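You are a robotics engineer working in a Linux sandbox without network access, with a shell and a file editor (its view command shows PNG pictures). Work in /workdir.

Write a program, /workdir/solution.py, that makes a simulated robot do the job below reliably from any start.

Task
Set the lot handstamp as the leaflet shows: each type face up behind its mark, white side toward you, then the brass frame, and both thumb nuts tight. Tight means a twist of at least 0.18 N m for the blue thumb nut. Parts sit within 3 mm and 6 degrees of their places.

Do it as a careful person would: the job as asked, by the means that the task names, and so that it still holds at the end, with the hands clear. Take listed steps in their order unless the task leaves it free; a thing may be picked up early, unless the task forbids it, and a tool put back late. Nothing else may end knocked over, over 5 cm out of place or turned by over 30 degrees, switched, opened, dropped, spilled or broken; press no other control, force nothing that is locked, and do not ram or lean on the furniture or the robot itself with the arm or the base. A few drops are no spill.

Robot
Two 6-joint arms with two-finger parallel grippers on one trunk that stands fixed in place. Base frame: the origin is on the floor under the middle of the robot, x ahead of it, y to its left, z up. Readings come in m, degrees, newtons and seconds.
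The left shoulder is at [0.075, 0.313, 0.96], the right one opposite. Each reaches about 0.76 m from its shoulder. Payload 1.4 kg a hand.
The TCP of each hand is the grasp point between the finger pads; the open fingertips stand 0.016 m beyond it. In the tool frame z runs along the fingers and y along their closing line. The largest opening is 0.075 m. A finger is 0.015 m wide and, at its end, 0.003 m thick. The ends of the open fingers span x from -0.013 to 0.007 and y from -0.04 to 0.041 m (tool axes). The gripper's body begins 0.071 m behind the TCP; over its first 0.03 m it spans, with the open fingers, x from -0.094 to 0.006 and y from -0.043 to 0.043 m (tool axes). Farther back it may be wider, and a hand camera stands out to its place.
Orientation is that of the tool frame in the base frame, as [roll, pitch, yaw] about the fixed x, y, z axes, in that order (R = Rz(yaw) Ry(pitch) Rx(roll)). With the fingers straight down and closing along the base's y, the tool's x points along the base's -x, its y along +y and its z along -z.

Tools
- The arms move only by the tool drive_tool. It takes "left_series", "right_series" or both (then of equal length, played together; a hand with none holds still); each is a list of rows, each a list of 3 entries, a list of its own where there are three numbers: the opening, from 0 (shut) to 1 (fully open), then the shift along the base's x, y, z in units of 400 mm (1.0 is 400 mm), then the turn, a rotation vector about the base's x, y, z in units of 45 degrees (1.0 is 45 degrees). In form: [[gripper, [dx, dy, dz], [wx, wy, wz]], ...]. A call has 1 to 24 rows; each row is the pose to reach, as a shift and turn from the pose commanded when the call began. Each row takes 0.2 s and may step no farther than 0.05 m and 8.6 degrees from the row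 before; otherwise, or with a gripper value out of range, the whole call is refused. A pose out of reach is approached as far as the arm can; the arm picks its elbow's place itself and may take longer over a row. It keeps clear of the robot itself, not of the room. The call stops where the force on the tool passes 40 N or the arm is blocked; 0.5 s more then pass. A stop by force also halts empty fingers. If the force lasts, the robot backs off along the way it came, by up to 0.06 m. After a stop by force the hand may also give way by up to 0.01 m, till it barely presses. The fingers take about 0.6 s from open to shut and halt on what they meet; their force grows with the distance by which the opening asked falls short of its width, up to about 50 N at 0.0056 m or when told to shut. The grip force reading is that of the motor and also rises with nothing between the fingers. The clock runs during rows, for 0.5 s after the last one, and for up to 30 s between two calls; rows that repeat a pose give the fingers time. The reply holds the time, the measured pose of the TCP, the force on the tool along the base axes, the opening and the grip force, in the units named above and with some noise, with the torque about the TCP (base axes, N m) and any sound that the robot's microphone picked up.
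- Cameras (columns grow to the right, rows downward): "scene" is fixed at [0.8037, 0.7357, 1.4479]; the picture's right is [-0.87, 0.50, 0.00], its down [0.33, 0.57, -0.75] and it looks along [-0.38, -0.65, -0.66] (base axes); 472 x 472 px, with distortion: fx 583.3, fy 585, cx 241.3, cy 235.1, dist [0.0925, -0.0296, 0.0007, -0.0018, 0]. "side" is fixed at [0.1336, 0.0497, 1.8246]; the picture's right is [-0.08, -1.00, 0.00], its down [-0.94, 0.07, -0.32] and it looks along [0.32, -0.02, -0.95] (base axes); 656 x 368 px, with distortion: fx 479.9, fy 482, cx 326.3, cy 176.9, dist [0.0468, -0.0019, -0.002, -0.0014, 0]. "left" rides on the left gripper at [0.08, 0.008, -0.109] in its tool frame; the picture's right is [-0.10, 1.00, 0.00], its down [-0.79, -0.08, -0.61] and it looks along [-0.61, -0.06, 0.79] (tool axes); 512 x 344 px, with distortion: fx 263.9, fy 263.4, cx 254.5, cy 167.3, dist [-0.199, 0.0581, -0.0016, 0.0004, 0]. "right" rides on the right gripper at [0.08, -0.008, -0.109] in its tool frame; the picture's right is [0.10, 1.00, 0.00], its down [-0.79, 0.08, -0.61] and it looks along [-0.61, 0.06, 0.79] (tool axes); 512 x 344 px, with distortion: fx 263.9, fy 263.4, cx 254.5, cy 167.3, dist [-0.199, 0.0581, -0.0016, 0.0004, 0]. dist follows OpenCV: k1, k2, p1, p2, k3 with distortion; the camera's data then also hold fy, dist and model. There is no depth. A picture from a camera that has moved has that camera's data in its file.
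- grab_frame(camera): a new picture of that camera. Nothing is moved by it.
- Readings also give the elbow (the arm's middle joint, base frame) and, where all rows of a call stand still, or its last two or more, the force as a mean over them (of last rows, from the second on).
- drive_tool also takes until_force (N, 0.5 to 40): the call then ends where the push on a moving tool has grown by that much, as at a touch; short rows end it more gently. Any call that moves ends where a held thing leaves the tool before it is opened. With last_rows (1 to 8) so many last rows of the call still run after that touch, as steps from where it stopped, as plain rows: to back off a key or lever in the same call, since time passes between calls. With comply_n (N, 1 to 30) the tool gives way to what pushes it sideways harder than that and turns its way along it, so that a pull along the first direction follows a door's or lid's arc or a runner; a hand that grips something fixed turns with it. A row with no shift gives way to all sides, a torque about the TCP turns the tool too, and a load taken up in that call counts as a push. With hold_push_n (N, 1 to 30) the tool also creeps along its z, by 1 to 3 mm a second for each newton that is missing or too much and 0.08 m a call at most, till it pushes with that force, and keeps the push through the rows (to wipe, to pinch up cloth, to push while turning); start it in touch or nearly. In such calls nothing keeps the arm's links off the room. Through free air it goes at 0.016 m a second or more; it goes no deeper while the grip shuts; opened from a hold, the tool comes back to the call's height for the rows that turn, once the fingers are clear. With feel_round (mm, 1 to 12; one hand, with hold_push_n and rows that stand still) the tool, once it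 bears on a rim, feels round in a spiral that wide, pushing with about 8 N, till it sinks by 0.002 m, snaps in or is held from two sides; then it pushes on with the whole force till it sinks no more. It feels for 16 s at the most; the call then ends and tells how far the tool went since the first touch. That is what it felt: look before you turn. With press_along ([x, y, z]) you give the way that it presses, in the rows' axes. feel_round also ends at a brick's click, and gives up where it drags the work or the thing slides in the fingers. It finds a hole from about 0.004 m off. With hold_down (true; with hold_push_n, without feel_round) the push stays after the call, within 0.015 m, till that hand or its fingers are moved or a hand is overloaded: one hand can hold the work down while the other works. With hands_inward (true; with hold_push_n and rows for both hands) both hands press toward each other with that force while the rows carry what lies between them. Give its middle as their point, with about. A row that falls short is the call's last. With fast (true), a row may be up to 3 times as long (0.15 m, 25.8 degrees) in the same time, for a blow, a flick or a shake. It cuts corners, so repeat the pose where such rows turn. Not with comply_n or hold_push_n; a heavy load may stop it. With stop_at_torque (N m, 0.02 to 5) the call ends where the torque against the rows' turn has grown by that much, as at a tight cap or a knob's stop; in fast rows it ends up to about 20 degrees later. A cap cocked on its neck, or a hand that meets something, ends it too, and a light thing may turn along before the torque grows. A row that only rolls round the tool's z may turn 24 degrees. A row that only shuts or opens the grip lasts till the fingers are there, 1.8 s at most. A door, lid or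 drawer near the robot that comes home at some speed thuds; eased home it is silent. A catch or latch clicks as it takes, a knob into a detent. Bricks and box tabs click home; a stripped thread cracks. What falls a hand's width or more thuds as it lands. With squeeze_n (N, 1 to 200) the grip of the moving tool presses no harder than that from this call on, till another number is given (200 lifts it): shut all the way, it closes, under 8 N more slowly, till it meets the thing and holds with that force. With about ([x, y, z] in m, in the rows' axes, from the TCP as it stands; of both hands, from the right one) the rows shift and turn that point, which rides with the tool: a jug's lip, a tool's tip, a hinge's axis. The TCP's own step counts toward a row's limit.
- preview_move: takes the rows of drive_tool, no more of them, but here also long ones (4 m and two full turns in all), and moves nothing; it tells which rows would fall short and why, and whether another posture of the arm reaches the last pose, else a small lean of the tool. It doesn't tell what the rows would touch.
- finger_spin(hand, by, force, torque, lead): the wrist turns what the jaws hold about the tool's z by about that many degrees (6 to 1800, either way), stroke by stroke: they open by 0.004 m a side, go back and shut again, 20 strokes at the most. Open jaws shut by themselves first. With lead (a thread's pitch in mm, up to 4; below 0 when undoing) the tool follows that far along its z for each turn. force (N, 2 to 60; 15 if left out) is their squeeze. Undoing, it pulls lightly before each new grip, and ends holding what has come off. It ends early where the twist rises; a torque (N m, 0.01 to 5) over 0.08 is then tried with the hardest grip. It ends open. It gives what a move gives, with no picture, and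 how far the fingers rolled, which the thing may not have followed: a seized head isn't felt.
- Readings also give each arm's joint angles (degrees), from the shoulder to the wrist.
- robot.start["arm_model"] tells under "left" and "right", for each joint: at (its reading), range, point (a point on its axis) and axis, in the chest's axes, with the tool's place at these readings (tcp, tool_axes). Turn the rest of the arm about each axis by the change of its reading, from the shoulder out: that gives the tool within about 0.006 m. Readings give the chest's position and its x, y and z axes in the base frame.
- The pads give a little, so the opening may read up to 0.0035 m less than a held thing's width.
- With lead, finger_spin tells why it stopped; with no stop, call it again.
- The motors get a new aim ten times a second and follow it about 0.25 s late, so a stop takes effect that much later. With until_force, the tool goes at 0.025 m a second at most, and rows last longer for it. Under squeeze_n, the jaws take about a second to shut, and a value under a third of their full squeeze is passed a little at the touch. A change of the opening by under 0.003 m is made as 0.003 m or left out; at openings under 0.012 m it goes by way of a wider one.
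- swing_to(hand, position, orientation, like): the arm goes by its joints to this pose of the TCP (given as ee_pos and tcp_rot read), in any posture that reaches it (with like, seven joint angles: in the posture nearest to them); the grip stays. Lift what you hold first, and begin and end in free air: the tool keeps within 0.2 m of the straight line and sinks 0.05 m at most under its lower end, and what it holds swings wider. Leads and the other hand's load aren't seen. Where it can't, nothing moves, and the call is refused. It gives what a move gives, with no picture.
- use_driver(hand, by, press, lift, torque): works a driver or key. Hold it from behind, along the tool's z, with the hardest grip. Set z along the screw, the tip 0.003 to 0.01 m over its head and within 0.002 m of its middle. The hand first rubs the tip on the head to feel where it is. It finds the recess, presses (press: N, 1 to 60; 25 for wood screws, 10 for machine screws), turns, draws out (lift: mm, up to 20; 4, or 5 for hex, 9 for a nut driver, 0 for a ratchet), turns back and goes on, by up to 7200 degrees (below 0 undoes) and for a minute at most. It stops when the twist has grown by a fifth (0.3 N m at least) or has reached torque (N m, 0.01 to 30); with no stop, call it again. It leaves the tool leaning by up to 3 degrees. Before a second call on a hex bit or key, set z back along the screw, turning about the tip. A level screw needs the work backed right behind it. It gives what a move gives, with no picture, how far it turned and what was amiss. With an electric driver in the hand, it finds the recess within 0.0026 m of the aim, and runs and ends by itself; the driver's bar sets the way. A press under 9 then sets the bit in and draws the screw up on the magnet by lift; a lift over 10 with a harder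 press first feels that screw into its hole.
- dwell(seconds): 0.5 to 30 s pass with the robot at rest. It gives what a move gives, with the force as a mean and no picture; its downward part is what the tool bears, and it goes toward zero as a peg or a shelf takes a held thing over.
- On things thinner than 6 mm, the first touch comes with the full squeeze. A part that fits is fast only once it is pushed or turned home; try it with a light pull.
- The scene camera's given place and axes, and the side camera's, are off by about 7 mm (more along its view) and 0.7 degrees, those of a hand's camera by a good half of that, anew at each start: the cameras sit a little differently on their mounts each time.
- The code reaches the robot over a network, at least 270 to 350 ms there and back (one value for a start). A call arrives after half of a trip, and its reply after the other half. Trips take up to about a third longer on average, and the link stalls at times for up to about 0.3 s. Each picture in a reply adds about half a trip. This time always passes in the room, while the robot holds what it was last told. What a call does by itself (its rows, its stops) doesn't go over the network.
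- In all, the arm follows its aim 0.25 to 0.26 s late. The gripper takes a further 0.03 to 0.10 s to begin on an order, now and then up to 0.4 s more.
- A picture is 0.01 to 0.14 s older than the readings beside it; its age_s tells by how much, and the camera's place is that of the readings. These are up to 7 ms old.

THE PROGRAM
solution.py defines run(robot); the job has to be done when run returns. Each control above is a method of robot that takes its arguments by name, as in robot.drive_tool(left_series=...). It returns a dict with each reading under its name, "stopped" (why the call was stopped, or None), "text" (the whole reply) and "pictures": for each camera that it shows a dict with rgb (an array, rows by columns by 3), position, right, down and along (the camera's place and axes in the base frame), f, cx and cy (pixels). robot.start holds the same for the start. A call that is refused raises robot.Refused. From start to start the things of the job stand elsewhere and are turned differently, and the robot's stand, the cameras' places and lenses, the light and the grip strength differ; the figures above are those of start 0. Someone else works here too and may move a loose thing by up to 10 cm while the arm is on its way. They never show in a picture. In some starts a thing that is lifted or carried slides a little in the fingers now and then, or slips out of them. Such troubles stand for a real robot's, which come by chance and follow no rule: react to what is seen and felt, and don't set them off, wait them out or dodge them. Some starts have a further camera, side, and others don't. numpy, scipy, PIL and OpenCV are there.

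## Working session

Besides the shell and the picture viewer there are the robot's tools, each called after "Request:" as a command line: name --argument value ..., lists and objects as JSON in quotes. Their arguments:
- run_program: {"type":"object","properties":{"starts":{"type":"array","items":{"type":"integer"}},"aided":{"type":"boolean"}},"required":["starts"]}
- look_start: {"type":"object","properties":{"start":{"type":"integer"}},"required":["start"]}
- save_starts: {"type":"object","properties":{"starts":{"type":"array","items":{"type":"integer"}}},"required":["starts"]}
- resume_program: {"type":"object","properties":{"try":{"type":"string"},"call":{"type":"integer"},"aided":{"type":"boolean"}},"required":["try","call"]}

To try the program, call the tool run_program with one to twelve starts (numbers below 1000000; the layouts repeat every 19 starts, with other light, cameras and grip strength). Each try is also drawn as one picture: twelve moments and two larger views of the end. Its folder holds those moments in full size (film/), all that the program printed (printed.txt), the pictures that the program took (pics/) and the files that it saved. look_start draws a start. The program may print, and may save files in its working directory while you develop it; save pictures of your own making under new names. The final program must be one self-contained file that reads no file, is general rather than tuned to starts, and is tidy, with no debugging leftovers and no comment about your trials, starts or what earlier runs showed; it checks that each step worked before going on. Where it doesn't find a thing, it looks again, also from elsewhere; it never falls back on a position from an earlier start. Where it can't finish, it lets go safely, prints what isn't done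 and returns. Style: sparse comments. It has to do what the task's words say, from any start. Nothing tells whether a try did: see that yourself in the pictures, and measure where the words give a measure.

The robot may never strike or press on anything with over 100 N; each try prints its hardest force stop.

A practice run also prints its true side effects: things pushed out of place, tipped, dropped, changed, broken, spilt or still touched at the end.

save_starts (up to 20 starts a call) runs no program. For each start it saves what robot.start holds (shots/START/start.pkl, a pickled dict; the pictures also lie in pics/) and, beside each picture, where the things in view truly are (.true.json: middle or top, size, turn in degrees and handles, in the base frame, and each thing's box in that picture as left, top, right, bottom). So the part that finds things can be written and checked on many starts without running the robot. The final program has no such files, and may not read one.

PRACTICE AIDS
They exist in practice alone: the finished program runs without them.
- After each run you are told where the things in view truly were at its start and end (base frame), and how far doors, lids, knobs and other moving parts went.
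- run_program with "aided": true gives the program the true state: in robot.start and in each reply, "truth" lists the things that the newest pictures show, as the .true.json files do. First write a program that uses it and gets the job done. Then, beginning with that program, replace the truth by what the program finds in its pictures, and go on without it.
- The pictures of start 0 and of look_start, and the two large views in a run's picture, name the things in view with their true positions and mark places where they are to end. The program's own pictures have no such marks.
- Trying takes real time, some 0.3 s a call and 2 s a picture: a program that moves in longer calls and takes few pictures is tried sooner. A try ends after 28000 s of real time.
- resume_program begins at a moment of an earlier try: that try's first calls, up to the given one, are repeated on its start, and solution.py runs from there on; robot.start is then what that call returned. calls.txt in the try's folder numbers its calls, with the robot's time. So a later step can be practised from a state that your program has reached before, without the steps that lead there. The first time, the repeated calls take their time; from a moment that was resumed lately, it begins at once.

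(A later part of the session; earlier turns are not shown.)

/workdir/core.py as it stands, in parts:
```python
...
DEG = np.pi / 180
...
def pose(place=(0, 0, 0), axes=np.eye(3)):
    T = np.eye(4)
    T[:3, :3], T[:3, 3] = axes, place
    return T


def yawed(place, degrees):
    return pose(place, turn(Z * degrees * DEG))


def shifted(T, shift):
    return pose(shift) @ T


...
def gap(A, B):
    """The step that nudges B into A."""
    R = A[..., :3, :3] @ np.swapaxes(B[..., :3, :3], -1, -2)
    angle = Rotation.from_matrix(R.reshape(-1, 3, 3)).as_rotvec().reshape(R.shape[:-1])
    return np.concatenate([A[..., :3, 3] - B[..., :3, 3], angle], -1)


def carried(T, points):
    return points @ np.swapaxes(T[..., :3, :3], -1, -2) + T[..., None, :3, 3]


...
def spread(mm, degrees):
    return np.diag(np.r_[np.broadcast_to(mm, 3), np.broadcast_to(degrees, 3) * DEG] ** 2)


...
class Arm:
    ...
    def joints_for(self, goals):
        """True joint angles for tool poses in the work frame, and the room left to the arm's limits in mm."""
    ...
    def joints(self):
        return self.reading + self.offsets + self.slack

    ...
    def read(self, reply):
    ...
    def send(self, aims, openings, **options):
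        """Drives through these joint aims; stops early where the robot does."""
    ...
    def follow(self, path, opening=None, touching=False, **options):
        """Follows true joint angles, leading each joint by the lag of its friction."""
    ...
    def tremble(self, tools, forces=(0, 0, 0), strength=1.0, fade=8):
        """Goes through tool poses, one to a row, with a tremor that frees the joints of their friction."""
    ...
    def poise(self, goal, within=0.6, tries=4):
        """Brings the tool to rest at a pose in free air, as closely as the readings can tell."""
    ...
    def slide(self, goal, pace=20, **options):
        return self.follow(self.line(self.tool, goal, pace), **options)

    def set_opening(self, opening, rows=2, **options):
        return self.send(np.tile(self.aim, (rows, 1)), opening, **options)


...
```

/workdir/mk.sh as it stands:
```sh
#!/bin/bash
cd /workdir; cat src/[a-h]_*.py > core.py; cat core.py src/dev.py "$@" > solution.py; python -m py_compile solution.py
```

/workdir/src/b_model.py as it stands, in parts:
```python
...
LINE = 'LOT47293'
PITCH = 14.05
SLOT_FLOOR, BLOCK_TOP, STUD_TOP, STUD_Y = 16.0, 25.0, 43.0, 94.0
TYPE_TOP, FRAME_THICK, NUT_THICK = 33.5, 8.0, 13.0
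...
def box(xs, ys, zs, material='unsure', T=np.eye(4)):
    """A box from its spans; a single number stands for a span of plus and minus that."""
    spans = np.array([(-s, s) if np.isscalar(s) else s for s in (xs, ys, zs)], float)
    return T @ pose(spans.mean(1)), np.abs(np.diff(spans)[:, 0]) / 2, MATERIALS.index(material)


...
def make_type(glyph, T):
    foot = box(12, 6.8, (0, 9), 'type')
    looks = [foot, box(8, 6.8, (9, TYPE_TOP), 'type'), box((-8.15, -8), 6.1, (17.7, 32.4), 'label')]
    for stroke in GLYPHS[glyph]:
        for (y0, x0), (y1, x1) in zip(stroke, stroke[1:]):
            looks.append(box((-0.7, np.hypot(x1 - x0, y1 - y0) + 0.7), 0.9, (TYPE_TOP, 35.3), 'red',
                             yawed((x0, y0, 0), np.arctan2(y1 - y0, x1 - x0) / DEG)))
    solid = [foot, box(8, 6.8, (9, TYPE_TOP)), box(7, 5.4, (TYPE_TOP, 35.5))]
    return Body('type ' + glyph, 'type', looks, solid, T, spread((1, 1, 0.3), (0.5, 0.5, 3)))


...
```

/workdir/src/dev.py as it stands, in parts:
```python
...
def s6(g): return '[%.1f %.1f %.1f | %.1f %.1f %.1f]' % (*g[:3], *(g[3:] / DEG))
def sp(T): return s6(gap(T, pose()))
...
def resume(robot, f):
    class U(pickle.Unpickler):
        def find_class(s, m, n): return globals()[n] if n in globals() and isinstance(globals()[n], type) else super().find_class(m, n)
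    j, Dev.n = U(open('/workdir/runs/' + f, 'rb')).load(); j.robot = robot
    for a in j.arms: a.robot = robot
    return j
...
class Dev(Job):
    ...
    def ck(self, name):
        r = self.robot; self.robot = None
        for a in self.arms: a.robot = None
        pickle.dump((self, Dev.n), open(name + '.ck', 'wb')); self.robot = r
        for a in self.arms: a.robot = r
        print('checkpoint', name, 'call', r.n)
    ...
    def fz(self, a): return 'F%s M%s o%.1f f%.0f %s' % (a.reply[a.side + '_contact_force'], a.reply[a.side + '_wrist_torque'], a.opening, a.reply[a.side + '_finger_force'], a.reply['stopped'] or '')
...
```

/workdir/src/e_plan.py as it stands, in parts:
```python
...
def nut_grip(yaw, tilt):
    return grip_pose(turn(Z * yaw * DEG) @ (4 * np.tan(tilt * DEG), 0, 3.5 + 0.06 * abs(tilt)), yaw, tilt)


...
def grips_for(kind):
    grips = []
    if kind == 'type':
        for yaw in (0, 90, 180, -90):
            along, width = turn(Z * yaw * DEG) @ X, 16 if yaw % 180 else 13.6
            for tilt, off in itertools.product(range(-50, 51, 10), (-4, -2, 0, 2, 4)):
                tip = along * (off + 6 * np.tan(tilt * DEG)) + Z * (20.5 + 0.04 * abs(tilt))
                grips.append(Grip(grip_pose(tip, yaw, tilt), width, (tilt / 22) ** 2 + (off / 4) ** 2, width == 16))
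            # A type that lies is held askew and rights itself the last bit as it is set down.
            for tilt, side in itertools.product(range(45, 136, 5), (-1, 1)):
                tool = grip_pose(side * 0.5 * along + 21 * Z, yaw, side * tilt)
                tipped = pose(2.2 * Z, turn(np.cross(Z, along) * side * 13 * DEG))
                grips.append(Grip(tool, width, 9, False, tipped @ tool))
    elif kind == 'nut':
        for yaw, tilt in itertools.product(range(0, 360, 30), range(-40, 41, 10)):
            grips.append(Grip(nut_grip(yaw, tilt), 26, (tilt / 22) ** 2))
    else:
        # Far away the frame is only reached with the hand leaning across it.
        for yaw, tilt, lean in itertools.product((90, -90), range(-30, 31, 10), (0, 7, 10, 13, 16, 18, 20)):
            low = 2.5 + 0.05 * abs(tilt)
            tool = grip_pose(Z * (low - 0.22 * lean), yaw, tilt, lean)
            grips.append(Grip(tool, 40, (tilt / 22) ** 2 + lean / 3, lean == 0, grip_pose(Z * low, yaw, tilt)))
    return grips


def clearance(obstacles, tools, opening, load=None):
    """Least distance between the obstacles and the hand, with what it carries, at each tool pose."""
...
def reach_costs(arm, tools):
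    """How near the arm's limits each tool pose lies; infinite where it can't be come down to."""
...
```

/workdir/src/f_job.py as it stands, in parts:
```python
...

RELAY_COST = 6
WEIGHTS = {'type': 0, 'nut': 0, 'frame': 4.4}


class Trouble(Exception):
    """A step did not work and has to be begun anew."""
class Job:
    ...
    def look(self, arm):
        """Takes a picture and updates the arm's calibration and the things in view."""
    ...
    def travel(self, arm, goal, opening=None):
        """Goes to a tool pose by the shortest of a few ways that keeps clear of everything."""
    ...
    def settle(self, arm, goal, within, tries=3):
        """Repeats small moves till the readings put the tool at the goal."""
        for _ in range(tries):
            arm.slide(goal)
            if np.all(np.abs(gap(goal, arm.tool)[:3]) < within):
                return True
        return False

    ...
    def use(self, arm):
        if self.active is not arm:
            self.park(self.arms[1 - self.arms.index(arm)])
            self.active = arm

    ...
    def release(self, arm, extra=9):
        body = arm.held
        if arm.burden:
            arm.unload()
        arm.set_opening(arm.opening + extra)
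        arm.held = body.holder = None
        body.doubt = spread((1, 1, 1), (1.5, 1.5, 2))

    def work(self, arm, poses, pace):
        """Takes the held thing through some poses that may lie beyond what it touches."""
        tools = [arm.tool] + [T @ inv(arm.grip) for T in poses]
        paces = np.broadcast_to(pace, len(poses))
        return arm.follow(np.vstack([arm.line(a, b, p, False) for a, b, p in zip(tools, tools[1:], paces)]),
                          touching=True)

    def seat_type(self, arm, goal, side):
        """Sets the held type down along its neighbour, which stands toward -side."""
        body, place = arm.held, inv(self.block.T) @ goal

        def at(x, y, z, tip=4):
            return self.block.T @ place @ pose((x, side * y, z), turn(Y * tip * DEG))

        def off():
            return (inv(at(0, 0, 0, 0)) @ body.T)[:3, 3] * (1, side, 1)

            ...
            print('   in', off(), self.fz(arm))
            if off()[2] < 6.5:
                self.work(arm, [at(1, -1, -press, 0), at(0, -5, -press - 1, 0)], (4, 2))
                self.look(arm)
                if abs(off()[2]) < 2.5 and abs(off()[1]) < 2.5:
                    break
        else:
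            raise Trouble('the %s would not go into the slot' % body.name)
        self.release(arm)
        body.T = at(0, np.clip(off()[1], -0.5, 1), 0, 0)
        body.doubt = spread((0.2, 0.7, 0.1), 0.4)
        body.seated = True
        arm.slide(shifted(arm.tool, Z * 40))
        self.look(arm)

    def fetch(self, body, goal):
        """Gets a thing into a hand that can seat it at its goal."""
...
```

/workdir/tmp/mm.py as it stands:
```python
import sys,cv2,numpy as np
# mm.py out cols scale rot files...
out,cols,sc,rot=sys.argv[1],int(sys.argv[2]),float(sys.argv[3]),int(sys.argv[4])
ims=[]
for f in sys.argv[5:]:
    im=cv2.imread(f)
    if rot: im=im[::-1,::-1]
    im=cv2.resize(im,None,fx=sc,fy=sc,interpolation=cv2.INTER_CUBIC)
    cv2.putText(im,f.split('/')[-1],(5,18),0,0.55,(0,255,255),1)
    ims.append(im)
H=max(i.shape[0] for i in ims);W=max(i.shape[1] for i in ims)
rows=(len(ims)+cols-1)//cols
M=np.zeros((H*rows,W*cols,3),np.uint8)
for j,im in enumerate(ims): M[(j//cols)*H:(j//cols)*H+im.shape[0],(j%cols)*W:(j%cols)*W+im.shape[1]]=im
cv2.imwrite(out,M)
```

```bash
cd /workdir && python - <<'EOF'
s=open('src/b_model.py').read()
s=s.replace('PITCH = 14.05','PITCH, TYPE_WIDTH, SLOT_END = 14.2, 13.8, 56.8')
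s=s.replace("foot = box(12, 6.8,","foot = box(12, 6.9,").replace("box(8, 6.8, (9, TYPE_TOP)","box(8, 6.9, (9, TYPE_TOP)")
open('src/b_model.py','w').write(s)
s=open('src/e_plan.py').read()
s=s.replace("else 13.6","else TYPE_WIDTH")
open('src/e_plan.py','w').write(s)
s=open('src/f_job.py').read()
s=s.replace("def seat_type(self, arm, goal, side):","def seat_type(self, arm, goal, side, last):")
s=s.replace("""        self.release(arm)
        body.T = at(0, np.clip(off()[1], -0.5, 1), 0, 0)
""","""        if last:
            self.work(arm, [at(0, 8, -2, 0)], 2)
        self.release(arm)
        body.T = at(0, np.clip(off()[1], 0, 3 if last else 1), 0, 0)
""")
s+='''
    def ease_down(self, arm, goal, hover, deep):
        """Works the held thing down over what stands in its holes, till it is `deep` over its goal."""
        def at(x, y, z):
            return self.block.T @ goal @ pose((x, y, z)) @ inv(arm.grip)

        def height():
            return (inv(self.block.T @ goal) @ arm.held.T)[2, 3]

        self.travel(arm, at(0, 0, hover + 18))
        self.look(arm)
        for attempt in range(8):
            for _ in range(1 + (attempt == 0)):
                arm.poise(at(0, 0, hover), tries=3)
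                self.look(arm)
            stalls = 0
            while stalls < 4:
                before = height()
                angles = np.linspace(0, 2 * np.pi, 16) + self.rng.uniform(0, 2 * np.pi)
                ring = (0.8 * stalls) * np.c_[np.cos(angles), np.sin(angles)]
                levels = np.maximum(before - np.minimum(np.arange(16), 6), deep - 3)
                push = np.clip(np.arange(16) - 6, 0, 5) * (0.3 + 0.05 * stalls)
                arm.tremble([at(*xy, z) for xy, z in zip(ring, levels)], -push[:, None] * Z, 0.8, 5)
                print('    ease', attempt, stalls, s6(gap(arm.held.T, self.block.T @ goal)), self.fz(arm))
                if height() < deep:
                    self.look(arm)
                    if height() < deep + 1:
                        return
                stalls = 0 if height() < before - 3 else stalls + 1
            arm.tremble([at(0, 0, z) for z in np.linspace(height(), hover + 2, 12)], strength=0.7, fade=4)
        raise Trouble('the %s would not go on' % arm.held.name)

    def seat_frame(self, arm):
        goal = pose(Z * BLOCK_TOP)
        self.ease_down(arm, goal, 32, 3)
        self.release(arm, 10)
        self.frame.T, self.frame.doubt = self.block.T @ goal, spread((0.7, 0.7, 1), (0.5, 0.5, 0.4))
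        self.block.doubt = spread((1, 1, 0.05), (0.02, 0.02, 0.4))
        arm.slide(shifted(arm.tool, Z * 45))
        self.look(arm)

    def strokes_for(self, centre):
        """The arm, tilt and yaws of the longest stroke that can be made round a stud."""
        obstacles, yaws, best = self.obstacles(*self.nuts), np.arange(-180, 181, 10), (0, None, None, None)
        for arm, tilt in itertools.product(self.arms, (0, 10, 20, 30, 40, -10, -20, -30)):
            tools = pose(centre) @ np.array([nut_grip(yaw, tilt) for yaw in yaws])
            good = reach_costs(arm, tools) < 2.5
            good[good] = clearance(obstacles, tools[good], NUT_OPENING) > 2
            runs = [list(run) for ok, run in itertools.groupby(yaws, dict(zip(yaws, good)).get) if ok]
            for run in runs:
                run = run[max(len(run) - 18, 0) // 2:][:18]
                merit = run[-1] - run[0] - abs(tilt) / 2 + 15 * (arm is self.active)
                best = max(best, (merit, arm, tilt, run[::-1]), key=lambda b: b[0])
        if best[1] is None or len(best[3]) < 3:
            raise Trouble('no room to turn a nut')
        return best[1:]

    def screw(self, nut, stud):
        """Runs a started nut down with light strokes and then tightens it."""
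        def seat():
            return carried(self.block.T, np.array([[0, stud, BLOCK_TOP + FRAME_THICK]]))[0]

        def at(yaw):
            return pose(np.r_[seat()[:2], nut.T[2, 3]]) @ nut_grip(yaw, tilt)

        def sweep(first, last):
            return arm.joints_for(np.array([at(yaw) for yaw in np.linspace(first, last, abs(last - first) // 7 + 2)]))[0]

        def twist():
            return arm.reply[arm.side + '_wrist_torque'][2]

        def gauge():
            nut.doubt = spread((0.5, 0.5, 0.7), 0.2)
            self.look(arm)
            return nut.T[2, 3] - seat()[2]

        arm, tilt, yaws = self.strokes_for(seat())
        first, last = yaws[0], yaws[-1]
        print('strokes', arm.side, tilt, first, last)
        self.use(arm)
        self.travel(arm, shifted(at(first), Z * 30), NUT_OPENING)
        gauge()
        self.settle(arm, at(first), 1.2)
        idle, gaps = [], [gauge()]
        for _ in range(int(9 * 360 / (first - last))):
            arm.set_opening(0, 1, squeeze_n=8)
            arm.follow(sweep(first, last), touching=True)
            idle.append(twist())
            print('  ', s6(gap(arm.tool, at(last))), self.fz(arm), end=' ')
            arm.set_opening(NUT_OPENING, 1)
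            nut.T = shifted(nut.T, -Z * min((first - last) / 360 * THREAD, max(gaps[-1], 0)))
            arm.follow(sweep(last, first))
            gaps.append(gauge())
            print('gap %.2f' % gaps[-1], s6(gap(nut.T, pose(seat()))), self.found.get(nut))
            if gaps[-1] < 0.6 and (idle[-1] > np.median(idle) + 0.12 or gaps[-1] < 0.1):
                break
        for _ in range(int(500 / (first - last)) + 1):
            arm.poise(at(first), 1, 2)
            arm.set_opening(0, 1, squeeze_n=200)
            yaw, felt = first, [0]
            while yaw > last and min(felt[-2:]) < TIGHT:
                yaw -= np.clip((TIGHT + 0.15 - felt[-1]) / 0.15, 0.5, 3.5)
                q = arm.joints_for(at(yaw))[0]
                arm.send(np.tile(q - arm.offsets - arm.slack + arm.sag, (2, 1)), 0)
                felt.append(twist() - np.median(idle))
            print('   felt', np.round(felt, 2).tolist())
            arm.follow(arm.joints[None], touching=True)
            arm.set_opening(NUT_OPENING, 1)
            if min(felt[-2:]) >= TIGHT:
                break
            arm.follow(sweep(last, first))
        arm.slide(shifted(arm.tool, Z * 30))
        print('   end gap', gauge())

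    def seat_nut(self, arm, stud):
        nut = arm.held
        turned = inv(self.block.T) @ nut.T
        goal = yawed((0, stud, STUD_TOP), np.arctan2(turned[1, 0], turned[0, 0]) / DEG)
        self.ease_down(arm, goal, 8, -2.2)
        self.release(arm, 16)
        nut.T, nut.doubt = shifted(self.block.T @ goal, Z * -3.8), spread((0.7, 0.7, 1), 0.3)
        arm.slide(shifted(arm.tool, Z * 30))
        self.look(arm)
'''
s=s.replace("""        nut = arm.held
        turned = inv(self.block.T) @ nut.T
        goal = yawed((0, stud, STUD_TOP), np.arctan2(turned[1, 0], turned[0, 0]) / DEG)
""","""        nut, goal = arm.held, pose((0, stud, STUD_TOP))
""")
s=s.replace("RELAY_COST = 6\n","RELAY_COST = 6\nNUT_OPENING, THREAD, TIGHT = 42, 1.0, 0.36\n")
open('src/f_job.py','w').write(s)
EOF
cat > src/x8.py <<'EOF'
def main(robot):
    j = resume(robot, '025_start10/hover.ck'); a = j.arms[1]; b = j.frame; j.quiet = True
    j.seat_frame(a); print(sp(b.T), j.found.get(b)); j.ck('frame'); j.quiet = False
    for nut, stud in zip(j.nuts, (STUD_Y, -STUD_Y)):
        a = j.fetch(nut, j.block.T @ pose((0, stud, STUD_TOP - 4))); j.seat_nut(a, stud); print(sp(nut.T), j.found.get(nut)); j.ck('on%d' % stud)
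        j.quiet = True; j.screw(nut, stud); j.quiet = False
EOF
./mk.sh src/x8.py
```

```text
(no output)
```

Request:
resume_program --try "025_start10" --call 227

```text
start 10: the program ran to its end; ended at 1387 s after 417 calls; force stops 0; side effects: none; picture: runs/027_start10/film.png
truly, at the start (base frame, m): figure nine type middle [0.383, 0.305, 0.74], turned -90.0 degrees; figure two type middle [0.383, 0.217, 0.74], turned -90.0 degrees; letter l type middle [0.383, 0.173, 0.74], turned -90.0 degrees; figure three type middle [0.445, 0.261, 0.74], turned -90.0 degrees; figure seven type middle [0.445, 0.217, 0.74], turned -90.0 degrees; figure four type middle [0.445, 0.173, 0.74], turned -90.0 degrees; letter t type middle [0.383, -0.261, 0.74], turned -90.0 degrees; letter o type middle [0.383, -0.305, 0.74], turned -90.0 degrees; brass clamp frame middle [0.543, -0.213, 0.738], turned -90.0 degrees; blue thumb nut middle [0.448, -0.176, 0.728], turned 29.0 degrees; blue thumb nut middle [0.453, -0.265, 0.728], turned -90.0 degrees; letter f type middle [0.383, -0.173, 0.74], turned -90.0 degrees; stamp leaflet middle [0.56, 0.118, 0.867], turned -90.0 degrees; letter e type middle [0.383, 0.261, 0.74], turned -90.0 degrees; figure one type middle [0.383, -0.217, 0.74], turned -90.0 degrees; figure five type middle [0.445, 0.305, 0.74], turned -90.0 degrees
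truly, at the end (base frame, m): figure nine type middle [0.428, 0.036, 0.756], turned -90.0 degrees; figure two type middle [0.428, 0.022, 0.756], turned -90.0 degrees; letter l type middle [0.427, -0.047, 0.756], turned -90.0 degrees; figure three type middle [0.428, 0.049, 0.756], turned -90.0 degrees; figure seven type middle [0.428, 0.008, 0.756], turned -90.0 degrees; figure four type middle [0.428, -0.006, 0.756], turned -90.0 degrees; letter t type middle [0.428, -0.02, 0.756], turned -90.0 degrees; letter o type middle [0.427, -0.033, 0.756], turned -90.0 degrees; brass clamp frame middle [0.427, 0.001, 0.752], turned -90.0 degrees; blue thumb nut middle [0.428, 0.095, 0.762], turned -90.0 degrees; blue thumb nut middle [0.427, -0.093, 0.762], turned -167.0 degrees; letter f type middle [0.383, -0.172, 0.74], turned -90.0 degrees; handstamp block middle [0.428, 0.001, 0.744], turned -90.0 degrees; figure one type middle [0.383, -0.216, 0.74], turned -90.0 degrees; stamp board middle [0.494, 0.0, 0.722], turned -90.0 degrees; stamp leaflet middle [0.56, 0.118, 0.867], turned -90.0 degrees
truly, parts that move: packing carton front flap turns from -90 (shut) to 60 (open) degrees: 6 at the start, 6 to 6 on the way, 6 at the end; packing carton left flap turns from -90 (shut) to 60 (open) degrees: 7 at the start, 7 to 7 on the way, 7 at the end; packing carton right flap turns from -90 (shut) to 60 (open) degrees: 5 at the start, 5 to 5 on the way, 5 at the end
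np.int64(78), np.float64(0.9741428217808553))
   [-0.8 -1.6 -0.8 | -0.5 0.3 0.1] F[-0.3, -1.8, -2.1] M[0.02, 0.01, 0.04] o26.5 f7  gap 2.14 [-0.6 -0.2 2.1 | 0.1 -0.2 -0.3] (np.int64(77), np.float64(1.0))
   [-0.9 -0.6 -0.3 | -0.1 0.6 0.2] F[-1.2, -0.3, 1.2] M[0.06, -0.04, 0.03] o26.5 f5  gap 1.89 [-0.7 -0.2 1.9 | 0.1 -0.2 -0.3] (np.int64(76), np.float64(0.9715504954254977))
   [-1.1 -1.4 -0.6 | -0.3 0.6 0.4] F[-1.7, -0.5, -1.6] M[0.03, -0.1, 0.03] o25.5 f7  gap 1.56 [-0.6 -0.2 1.6 | 0.1 -0.2 -0.3] (np.int64(74), np.float64(0.9815588937510503))
   [-1.1 -0.9 -1.8 | -0.2 0.6 0.5] F[-0.8, -0.6, -2.4] M[0.1, -0.13, 0.07] o24.8 f11  gap 1.01 [-0.4 -0.1 1.0 | 0.1 -0.2 -0.3] (np.int64(78), np.float64(1.0))
   [-0.7 -1.3 0.5 | -0.4 0.3 0.9] F[-1.3, -1.4, 0.0] M[0.0, -0.09, 0.08] o26.5 f6  gap 1.05 [-0.5 -0.1 1.0 | 0.1 -0.3 -0.3] (np.int64(74), np.float64(1.0))
   [-0.3 -1.7 1.5 | -0.4 0.4 1.4] F[0.5, -0.5, 1.5] M[0.02, 0.0, 0.18] o25.8 f8 stopped in row 20 (right hand): the held thing left the tool; the commanded pose is now the measured one gap 1.13 [-0.6 -0.2 1.1 | 0.1 -0.3 -0.3] (np.int64(70), np.float64(0.9709418910290303))
   [-1.8 0.7 -0.8 | 0.1 0.5 0.2] F[-1.0, -0.2, -0.5] M[0.02, 0.01, 0.07] o24.8 f4  gap 0.93 [-0.3 -0.0 0.9 | 0.1 -0.3 -0.3] (np.int64(73), np.float64(1.0))
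   [-2.6 -4.8 -1.6 | -1.2 0.8 76.3] F[-0.7, -1.7, 0.5] M[0.04, 0.02, 0.19] o25.8 f9 stopped in row 10 (right hand): the held thing left the tool; the commanded pose is now the measured one gap 0.98 [-0.4 -0.2 1.0 | 0.1 -0.3 -0.3] (np.int64(77), np.float64(0.979169462824316))
   [-0.6 -2.1 -0.3 | -0.4 0.2 0.2] F[1.2, -0.4, 0.1] M[0.04, -0.03, 0.05] o26.2 f4  gap 1.03 [-0.4 -0.2 1.0 | 0.1 -0.3 -0.3] (np.int64(75), np.float64(1.0))
   [-0.7 -0.3 -1.2 | 0.0 0.2 0.6] F[-0.5, -0.2, 0.2] M[0.0, -0.07, 0.09] o26.5 f5  gap 1.03 [-0.5 -0.2 1.0 | 0.1 -0.3 -0.4] (np.int64(72), np.float64(1.0))
   [-0.8 -1.2 -1.2 | -0.2 0.1 0.4] F[-0.6, -0.2, -0.1] M[0.0, -0.02, 0.04] o26.5 f5  gap 1.10 [-0.6 -0.2 1.1 | 0.1 -0.3 -0.4] (np.int64(71), np.float64(1.0))
   [-0.7 -1.1 -0.8 | -0.2 0.2 0.7] F[-0.3, -0.8, 0.5] M[0.0, -0.02, 0.07] o26.5 f5  gap 1.07 [-0.6 -0.2 1.1 | 0.1 -0.4 -0.4] (np.int64(71), np.float64(0.9703343434858153))
   felt [0.0, 0.13, 0.09, -0.01, 0.06, 0.2, 0.19, 0.32, 0.23, 0.26, 0.28, 0.26, 0.22, 0.23, 0.29, 0.29, 0.28, 0.29, 0.3, 0.31, 0.27, 0.32, 0.3, 0.28, 0.31, 0.32, 0.34, 0.3, 0.34, 0.32, 0.32, 0.38, 0.33, 0.39, 0.32, 0.35, 0.41, 0.35, 0.37, 0.33, 0.41, 0.36]
   end gap 1.3873473105949827
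```

```bash
cd /workdir && cut -c1-200 runs/027_start10/printed.txt | sed 's/np.int64//g; s/np.float64//g' | head -60
```

```text
    ease 0 0 [-1.4 -0.4 24.7 | 0.0 0.3 -0.1] F[-0.8, -0.3, -3.7] M[-0.01, -0.01, 0.0] o39.8 f54 
    ease 0 0 [-0.1 0.4 19.6 | 0.3 0.1 -0.2] F[-1.9, -2.3, -4.2] M[0.01, -0.02, -0.03] o39.8 f54 
    ease 0 0 [-0.9 0.1 12.9 | 0.1 0.1 -0.2] F[-0.8, 0.1, -5.9] M[0.02, -0.04, -0.01] o39.8 f54 
    ease 0 0 [-0.3 1.5 7.7 | 0.2 0.0 0.0] F[1.7, 2.5, -4.1] M[-0.01, 0.01, -0.01] o39.8 f54 
    ease 0 0 [-0.3 0.9 0.9 | 0.2 0.0 -0.2] F[1.2, 1.0, -5.7] M[-0.02, 0.0, -0.01] o39.8 f54 
[-0.6 0.4 25.1 | -0.1 -0.1 0.1] ((155), (0.8602893078074667))
checkpoint frame call 19
nut 0 right 1.5 [-0.0 -4.0 19.7 | 15.7 -15.7 89.0] False
  k088 r t433 0.67 [0.7 1.0 1.5 | 0.1 -0.2 0.2] block:75/26 0:91/64 
  k089 r t436 0.67 [0.6 -0.6 0.8 | -0.0 -0.3 -0.2] block:54/25 F:55/79 1:76/81 0:97/62 
  k090 r t441 0.63 [0.7 -0.6 0.4 | -0.1 -0.1 -0.1] block:100/15 F:50/67 1:72/83 0:100/35 1:88/67 held [20.2 -175.1 -0.3 | 0.3 -0.3 17.3]
  k091 r t443 0.65 [-0.1 -0.3 0.2 | 0.1 -0.0 0.0] block:40/4 0:100/32 held [19.5 -175.2 45.8 | 0.4 -0.1 17.2]
  k092 r t448 0.71 [-1.0 -1.7 -1.7 | -0.6 0.1 -0.1] block:97/45 9:59/67 3:43/73 0:91/34 held [-5.3 91.7 64.0 | -1.2 0.4 0.4]
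  k093 r t457 0.68 [-0.5 -1.2 -0.8 | -0.4 -0.1 -0.0] block:64/47 2:56/71 9:56/65 3:56/84 0:96/34 held [1.8 93.4 50.3 | -0.3 -0.4 -0.3]
  k094 r t467 0.69 [0.8 -1.6 -0.6 | -0.2 -0.1 -0.1] block:63/44 2:52/62 9:59/59 3:55/72 0:95/33 held [1.4 94.3 52.9 | -0.4 -0.1 0.0]
    ease 0 0 [-1.2 -2.3 0.4 | -0.4 0.3 -0.1] F[-1.2, -1.7, 0.2] M[-0.02, 0.0, -0.05] o25.5 f21 
    ease 0 0 [1.5 1.2 0.2 | 0.5 -0.5 -0.1] F[0.3, 0.2, 1.9] M[0.01, 0.05, 0.03] o25.5 f21 
    ease 0 1 [2.3 1.5 -0.1 | 0.7 -0.5 -0.0] F[0.9, 1.5, 1.6] M[-0.02, 0.02, -0.05] o25.5 f21 
    ease 0 2 [0.2 1.8 -0.3 | 0.6 -0.5 -0.0] F[-1.2, -1.2, 2.3] M[0.02, -0.03, 0.01] o25.5 f21 
    ease 0 3 [-1.2 0.4 -3.9 | 0.3 -0.2 -0.1] F[0.5, -0.3, 0.3] M[-0.05, 0.08, -0.04] o25.2 f24 
  k095 r t494 0.67 [0.4 -0.1 -0.3 | 0.0 0.0 0.1] block:78/58 2:54/82 9:56/82 3:64/92 0:100/34 held [-0.8 94.9 39.1 | 0.4 -0.3 0.1]
  k096 r t497 0.81 [-0.6 0.4 -1.0 | -0.1 0.1 0.1] block:79/43 9:58/59 3:54/64 0:81/64 
[-0.6 94.7 39.2 | 0.0 -0.0 0.2] ((64), (0.8168947721816892))
checkpoint on94 call 48
strokes left 10 50 -120
   [-0.7 -0.2 -1.3 | 0.1 0.3 -0.2] F[1.1, -0.1, -0.6] M[-0.02, -0.03, 0.0] o24.8 f5  gap 5.34 [0.0 0.5 5.3 | 0.1 -0.0 0.2] ((69), (1.0))
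   [0.6 1.1 -1.0 | -0.1 0.3 0.5] F[0.1, 0.7, 0.1] M[0.03, 0.0, 0.07] o25.8 f6  gap 5.03 [0.5 0.4 5.0 | 0.1 -0.1 0.2] ((72), (0.932090908221656))
   [-0.4 -0.6 -0.5 | -0.1 0.4 0.0] F[-2.5, 1.1, 0.0] M[0.02, -0.01, 0.01] o26.5 f6  gap 4.37 [0.5 0.6 4.4 | 0.1 -0.1 0.2] ((75), (1.0))
   [-1.3 -1.1 -0.7 | -0.5 0.5 0.2] F[-0.2, 0.8, 0.4] M[0.0, -0.02, 0.0] o26.5 f6  gap 4.01 [0.5 0.4 4.0 | 0.1 -0.1 0.2] ((71), (1.0))
   [-1.6 -2.4 -1.0 | -0.5 0.5 0.1] F[0.2, -0.3, 0.2] M[0.04, -0.05, 0.03] o24.8 f7  gap 3.48 [0.2 0.6 3.5 | 0.1 -0.1 0.2] ((75), (0.9656345635660074))
   [-1.7 -2.2 0.6 | -0.4 0.4 0.0] F[-0.1, 0.5, 0.5] M[0.03, 0.02, 0.04] o25.8 f5  gap 3.05 [0.2 0.6 3.1 | 0.1 -0.1 0.2] ((76), (0.966464070171531))
   [-1.5 -1.8 -0.0 | -0.4 0.6 0.1] F[-0.3, -0.1, -0.3] M[0.01, -0.02, 0.06] o26.5 f7  gap 2.60 [0.3 0.6 2.6 | 0.1 -0.1 0.2] ((74), (1.0))
   [-1.4 -1.8 -0.4 | -0.5 0.5 0.2] F[-0.4, 0.6, 0.0] M[0.02, -0.1, 0.06] o26.2 f6  gap 2.25 [0.2 0.6 2.3 | 0.1 -0.1 0.2] ((69), (0.9563977985279142))
   [-2.0 -2.1 0.1 | -0.5 0.5 0.2] F[-1.1, -1.0, 0.2] M[0.0, 0.02, 0.03] o24.8 f8  gap 1.76 [0.3 0.6 1.8 | 0.1 -0.1 0.2] ((74), (1.0))
   [-2.6 -2.8 -0.2 | -0.5 0.8 -0.1] F[-1.9, 1.4, -0.3] M[-0.05, -0.04, 0.04] o25.8 f7  gap 1.27 [0.2 0.7 1.3 | 0.1 -0.2 0.2] ((70), (0.9649383694922423))
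   [-2.6 -2.3 -0.5 | -0.4 0.6 -0.1] F[-2.1, -0.2, 0.2] M[-0.06, -0.07, 0.07] o26.5 f7  gap 0.76 [0.1 0.7 0.8 | 0.1 -0.2 0.2] ((74), (0.9661631024324524))
   [-2.3 -2.7 0.0 | -0.9 0.6 -0.0] F[-1.8, 0.2, 0.2] M[0.0, -0.03, 0.03] o24.8 f5  gap 0.17 [0.1 0.8 0.2 | 0.1 -0.2 0.2] ((76), (1.0))
   [-2.2 -2.1 -0.6 | -0.4 0.6 0.1] F[-1.7, 0.0, -2.3] M[0.0, -0.05, 0.03] o25.8 f6  gap -0.08 [0.3 0.7 -0.1 | 0.1 -0.2 0.2] ((71), (0.9659094027417253))
   felt [0.0, -0.04, 0.03, 0.0, 0.01, 0.02, 0.05, 0.03, 0.01, 0.03, 0.04, 0.02, 0.01, 0.04, 0.05, 0.06, 0.06, 0.08, 0.1, 0.09, 0.09, 0.14, 0.15, 0.17, 0.19, 0.21, 0.21, 0.26, 0.24, 0.25, 0.38, 0.28, 0
   end gap 0.22490341334813024
nut 1 right 0.0 [0.0 0.0 19.5 | 0.0 0.0 90.0] False
  k113 r t815 0.70 [1.1 0.6 1.1 | 0.7 -0.3 -0.4] block:84/18 1:91/55 
  k114 r t817 0.62 [0.5 1.0 0.4 | 0.5 -0.2 -0.1] 1:100/43 
  k115 r t821 0.53 [0.2 0.7 -0.0 | 0.1 -0.1 -0.0] 1:100/9 held [24.9 -264.3 -1.4 | -0.9 -0.2 14.7]
  k116 r t824 0.65 [0.2 0.7 -1.0 | 0.1 -0.1 0.2] block:76/9 1:75/30 held [24.0 -264.1 43.3 | -0.5 -0.0 15.0]
  k117 r t827 0.67 [1.0 -1.0 -0.8 | -0.2 -0.1 0.1] block:80/52 L:61/20 1:92/23 held [1.0 -95.7 70.0 | -0.1 -0.0 0.4]
  k118 r t837 0.65 [-0.7 1.6 0.2 | -0.2 -0.2 0.2] block:87/53 L:48/31 O:27/50 1:85/25 held [-1.4 -93.1 50.5 | -0.1 -0.0 0.1]
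  k119 r t847 0.62 [-0.0 -0.7 -0.4 | -0.3 -0.2 -0.0] block:81/52 L:31/30 O:29/54 1:91/26 held [1.3 -92.8 49.8 | 0.1 -0.5 -0.3]
    ease 0 0 [-1.3 -0.0 -1.3 | 0.2 0.6 0.2] F[-0.5, 0.4, -0.2] M[-0.02, 0.0, -0.01] o25.2 f25 
    ease 0 0 [1.0 0.3 -1.7 | 0.1 -0.1 0.2] F[-0.7, -0.9, 1.5] M[-0.03, 0.04, 0.0] o25.2 f26 
    ease 0 1 [1.6 1.0 -1.6 | 0.2 -0.3 0.0] F[0.8, 0.7, 4.1] M[0.0, 0.03, -0.01] o25.2 f26 
    ease 0 2 [1.4 -0.6 -1.6 | 0.2 -0.1 -0.1] F[0.5, 0.4, 2.8] M[-0.01, 0.01, -0.01] o25.2 f26 
    ease 0 3 [2.0 0.3 -1.5 | -0.1 -0.0 0.1] F[0.3, 0.1, 2.8] M[0.0, 0.03, -0.03] o25.2 f25 
  k120 r t887 0.67 [-0.6 0.1 0.1 | -0.3 -0.2 0.1] block:90/51 L:13/27 O:48/44 1:84/24 held [1.0 -93.0 51.4 | 0.2 -0.4 0.2]
    ease 1 0 [-2.0 0.6 0.1 | 0.1 0.4 -0.1] F[-0.8, -1.2, 0.3] M[-0.01, -0.02, 0.02] o25.2 f26 
    ease 1 0 [0.9 1.1 -1.5 | 0.3 -0.3 -0.2] F[-0.7, 0.4, 4.0] M[0.01, -0.01, -0.01] o25.2 f25 
    ease 1 1 [1.1 1.3 -1.4 | 0.3 -0.4 -0.1] F[0.4, 0.8, 0.9] M[-0.02, 0.03, -0.04] o25.2 f25 
    ease 1 2 [0.8 2.7 -1.5 | 0.1 -0.4 -0.2] F[-0.8, -1.2, -0.3] M[0.01, 0.0, 0.0] o24.8 f25 
    ease 1 3 [0.3 2.9 -1.9 | -0.1 -0.6 -0.1] F[0.5, -0.1, 2.4] M[0.0, 0.03, 0.0] o24.8 f25 
  k121 r t928 0.66 [-0.3 0.1 0.1 | -0.2 -0.1 0.0] block:91/51 L:35/31 O:19/55 1:91/24 held [-1.5 -94.2 51.6 | -0.1 0.0 -0.0]
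```

```bash
cd /workdir && cut -c1-170 runs/027_start10/printed.txt | sed 's/np.int64//g; s/np.float64//g' | sed -n '61,84p'; grep felt runs/027_start10/printed.txt | head -1; python tmp/mm.py tmp/m1.png 2 0.8 0 runs/027_start10/k09{3,6}.jpg runs/027_start10/k1{18,13}.jpg
```

```text
    ease 2 0 [-2.0 0.2 -0.9 | -0.0 0.6 -0.0] F[-0.5, -0.1, 0.4] M[0.03, 0.02, 0.01] o24.8 f25 
    ease 2 0 [1.3 1.7 -1.5 | 0.3 -0.3 -0.0] F[0.5, 1.2, 3.0] M[-0.01, 0.02, 0.01] o24.8 f25 
    ease 2 1 [1.4 1.9 -1.7 | 0.2 -0.1 0.1] F[0.0, 0.1, 1.3] M[-0.06, 0.0, 0.0] o24.8 f25 
    ease 2 2 [1.3 1.6 -1.6 | 0.0 -0.4 -0.1] F[-0.1, 0.2, 2.0] M[-0.02, 0.02, 0.01] o24.8 f26 
    ease 2 3 [2.3 1.4 -1.6 | 0.0 0.1 -0.1] F[0.0, 0.5, 2.8] M[-0.02, 0.08, 0.01] o24.8 f25 
  k122 r t968 0.63 [0.2 -0.2 -0.1 | -0.2 -0.2 -0.0] block:91/50 L:18/30 O:29/56 1:88/27 held [0.2 -93.5 50.7 | -0.0 -0.3 -0.3]
    ease 3 0 [-0.7 1.3 -0.7 | 0.3 0.2 -0.2] F[-0.1, 1.4, 0.2] M[0.02, 0.01, 0.0] o24.8 f24 
    ease 3 0 [-0.4 1.0 -4.8 | -0.0 -0.2 -0.2] F[-0.6, 0.1, 1.0] M[-0.13, -0.2, 0.02] o24.5 f22 
  k123 r t979 0.69 [-0.0 0.4 0.1 | -0.1 -0.2 0.0] block:88/52 L:70/26 T:61/38 O:52/43 1:100/28 held [-0.8 -92.9 38.3 | 0.1 -0.3 -0.2]
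  k124 r t983 0.69 [-0.5 0.7 -0.2 | -0.0 0.0 0.2] block:87/90 L:40/28 1:61/62 
[-0.4 -93.7 39.9 | 0.0 0.0 -0.0] ((62), (0.6139552922165503))
checkpoint on-94 call 245
strokes right 10 50 -80
   [-1.0 -0.5 -0.7 | -0.5 0.2 0.3] F[0.7, 0.3, -3.8] M[0.0, -0.08, 0.06] o24.8 f6  gap 6.34 [-0.7 -0.2 6.3 | 0.1 -0.0 -0.1] ((77), (0.9631158672651037))
   [-1.0 -0.2 0.1 | -0.2 0.4 0.3] F[-0.1, -1.2, -1.9] M[-0.02, -0.06, 0.03] o25.2 f6  gap 6.15 [-0.7 -0.5 6.1 | 0.1 -0.0 -0.1] ((74), (0.945398470838544
   [-1.0 -0.7 -1.5 | -0.4 0.4 0.2] F[-2.9, -1.1, -2.3] M[0.03, -0.03, 0.05] o25.8 f6  gap 5.87 [-0.8 -0.5 5.9 | 0.1 -0.0 -0.1] ((76), (1.0))
   [-1.0 -2.1 -0.2 | -0.5 0.3 0.4] F[-1.3, -0.9, -1.9] M[0.02, -0.02, 0.03] o25.8 f11  gap 5.50 [-0.8 -0.3 5.5 | 0.1 -0.0 -0.1] ((75), (0.96155338475202
   [-1.0 -2.6 0.4 | -0.6 0.3 0.5] F[-1.5, -0.5, -2.4] M[0.0, 0.02, -0.01] o26.5 f6  gap 5.20 [-0.7 -0.4 5.2 | 0.1 -0.0 -0.1] ((77), (0.9735516382120905)
   [-0.9 -1.1 0.4 | -0.4 0.1 0.3] F[-1.2, -0.6, -2.2] M[0.02, 0.01, 0.04] o26.5 f7  gap 4.78 [-0.7 -0.4 4.8 | 0.1 -0.1 -0.2] ((78), (1.0))
   [-0.9 -1.6 -0.3 | -0.4 0.2 0.4] F[-0.7, 0.0, -1.3] M[0.02, 0.01, 0.06] o26.2 f6  gap 4.44 [-0.8 -0.3 4.4 | 0.1 -0.1 -0.2] ((76), (0.9640592361260156)
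   [-0.8 -0.5 -1.0 | 0.0 0.6 0.3] F[-2.3, -0.5, -4.7] M[0.04, -0.01, 0.04] o24.8 f8  gap 4.09 [-0.8 -0.3 4.1 | 0.1 -0.1 -0.2] ((74), (1.0))
   [-1.1 -0.5 -1.1 | -0.5 0.3 0.4] F[-2.8, -1.5, -2.3] M[0.02, -0.07, 0.04] o25.2 f6  gap 3.67 [-0.6 -0.3 3.7 | 0.1 -0.1 -0.2] ((71), (1.0))
   [-1.2 -2.0 -1.2 | -0.5 0.3 0.2] F[-2.8, -0.1, -3.4] M[-0.02, -0.09, 0.03] o25.8 f7  gap 3.36 [-0.7 -0.3 3.4 | 0.1 -0.1 -0.2] ((79), (1.0))
   [-0.1 -2.5 -0.6 | -0.6 0.3 0.2] F[-1.4, -1.8, -2.1] M[0.0, -0.05, 0.03] o26.2 f6  gap 2.89 [-0.8 -0.2 2.9 | 0.1 -0.1 -0.3] ((75), (0.9819453120281227
   felt [0.0, -0.04, 0.03, 0.0, 0.01, 0.02, 0.05, 0.03, 0.01, 0.03, 0.04, 0.02, 0.01, 0.04, 0.05, 0.06, 0.06, 0.08, 0.1, 0.09, 0.09, 0.14, 0.15, 0.17, 0.19, 0.21, 0.21, 0.26, 0.24, 0.25, 0.38, 0.28, 0.27, 0.31, 0.36, 0.29, 0.33, 0.36, 0.38]
```

View /workdir/tmp/m1.png

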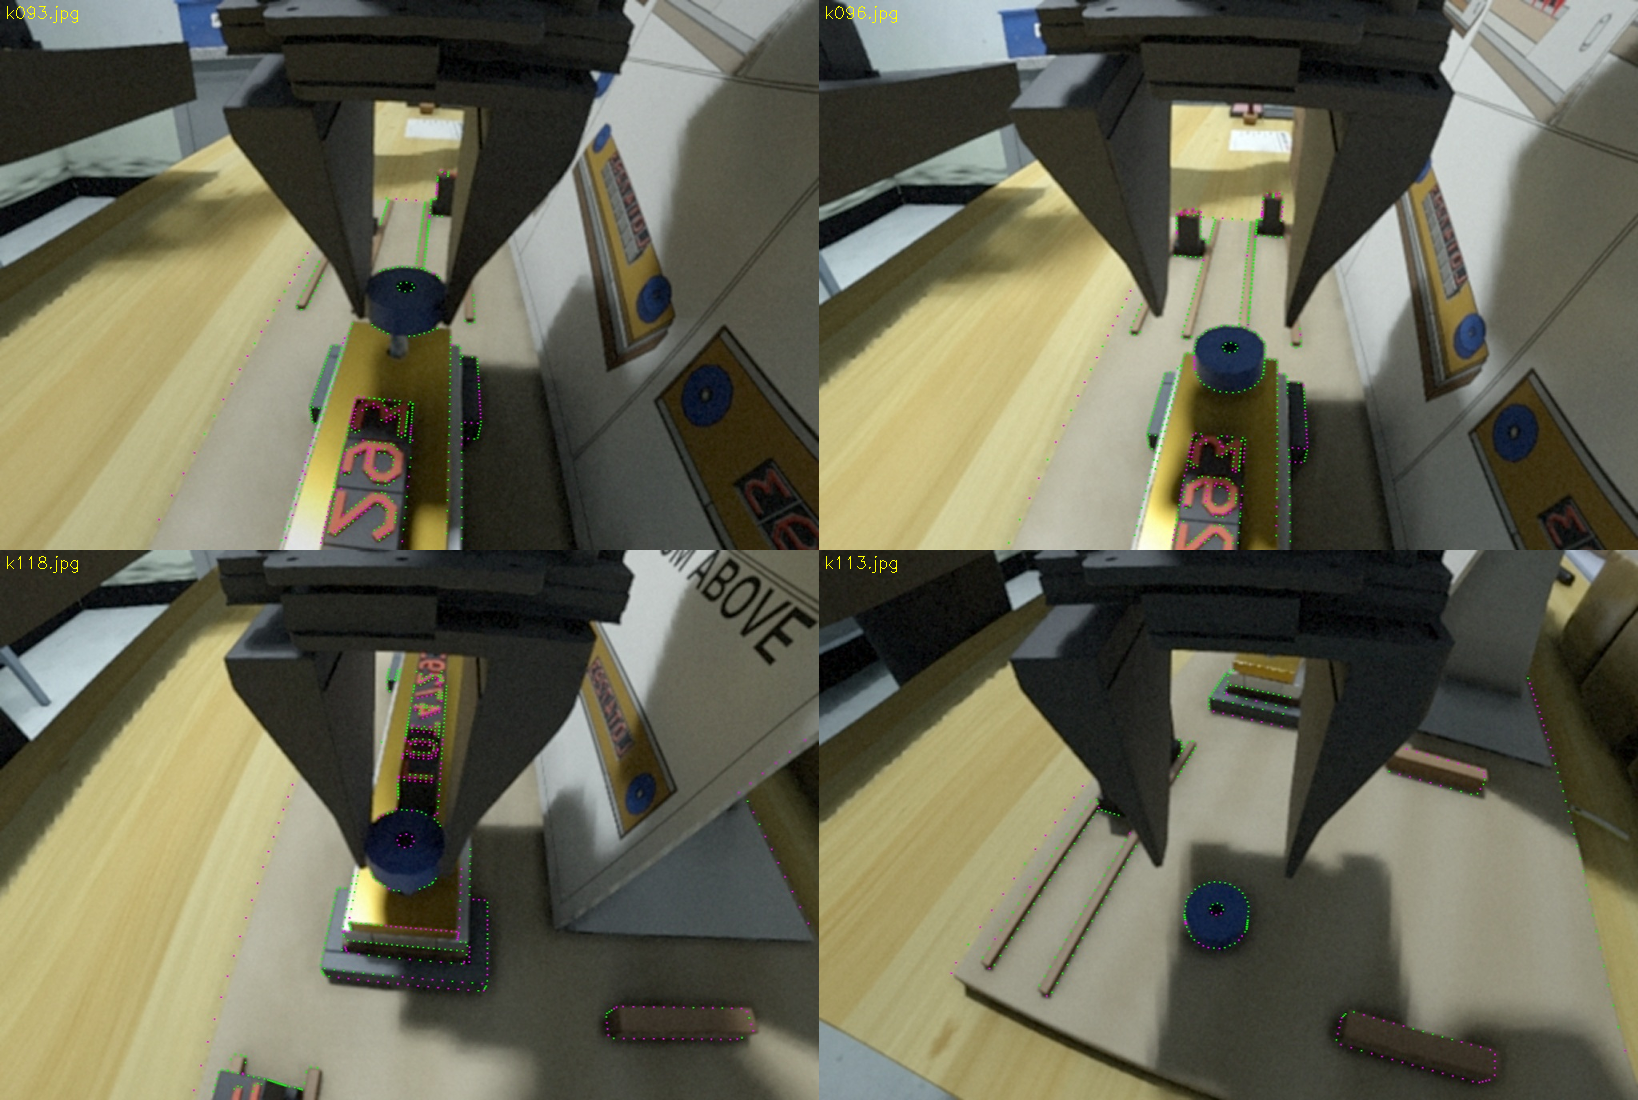

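```bash
cd /workdir && for r in 025 026 027; do ls -l --time-style=full-iso runs/${r}_start10/ | awk '{print $7,$9}' | sort | sed -n '2,4p;$p'; done; ls -l --time-style=full-iso runs/027_start10/k*.jpg | awk '{print substr($7,1,8)}' | tr '\n' ' '; ls -l --time-style=full-iso runs/025_start10/pics/*.png | awk '{print substr($7,1,8)}' | tr '\n' ' '
```

```text
00:00:00.000000000 calls.txt
00:00:00.000000000 film.png
17:57:59.003288160 solution.py
18:01:34.504651256 film
00:00:00.000000000 calls.txt
00:00:00.000000000 film.png
18:03:04.096238119 solution.py
18:07:49.624667078 film
00:00:00.000000000 calls.txt
00:00:00.000000000 film.png
18:09:33.573766895 solution.py
18:23:40.832707198 film
18:09:36 18:09:43 18:09:47 18:10:03 18:10:06 18:10:09 18:10:11 18:10:14 18:10:17 18:10:19 18:10:25 18:10:30 18:10:52 18:10:54 18:11:00 18:11:01 18:11:13 18:11:25 18:11:36 18:11:46 18:11:59 18:12:11 18:12:21 18:12:33 18:12:46 18:12:57 18:13:08 18:13:20 18:13:32 18:14:16 18:14:20 18:14:21 18:14:24 18:14:26 18:14:28 18:14:33 18:14:38 18:15:03 18:15:37 18:16:14 18:16:26 18:16:29 18:16:31 18:16:33 18:16:45 18:16:56 18:17:07 18:17:18 18:17:29 18:17:41 18:17:53 18:18:05 18:18:17 18:18:30 18:18:43 18:18:55 18:19:07 18:19:20 18:19:32 18:19:46 18:20:00 18:20:15 18:20:30 18:20:43 18:20:58 18:21:12 18:21:25 18:21:40 18:23:11 00:00:00 00:00:00 00:00:00 00:00:00 00:00:00 00:00:00 00:00:00 00:00:00 00:00:00 00:00:00 00:00:00 00:00:00 00:00:00 00:00:00 00:00:00 00:00:00 00:00:00 00:00:00 00:00:00 00:00:00 00:00:00 00:00:00 00:00:00 00:00:00 00:00:00 00:00:00 00:00:00 00:00:00 00:00:00 00:00:00 00:00:00 00:00:00 00:00:00 00:00:00 00:00:00 00:00:00 00:00:00 00:00:00 00:00:00 00:00:00 00:00:00 00:00:00 00:00:00 00:00:00 00:00:00 00:00:00 00:00:00 00:00:00 00:00:00 00:00:00 00:00:00 00:00:00 00:00:00 00:00:00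 00:00:00 00:00:00 00:00:00 00:00:00 00:00:00 00:00:00 00:00:00 00:00:00 00:00:00 00:00:00 00:00:00 00:00:00 00:00:00 00:00:00 00:00:00 00:00:00 00:00:00 00:00:00 00:00:00 00:00:00 00:00:00 00:00:00 00:00:00 00:00:00 00:00:00 00:00:00 00:00:00 00:00:00 00:00:00 00:00:00 00:00:00 00:00:00 00:00:00 00:00:00 00:00:00 00:00:00 
```

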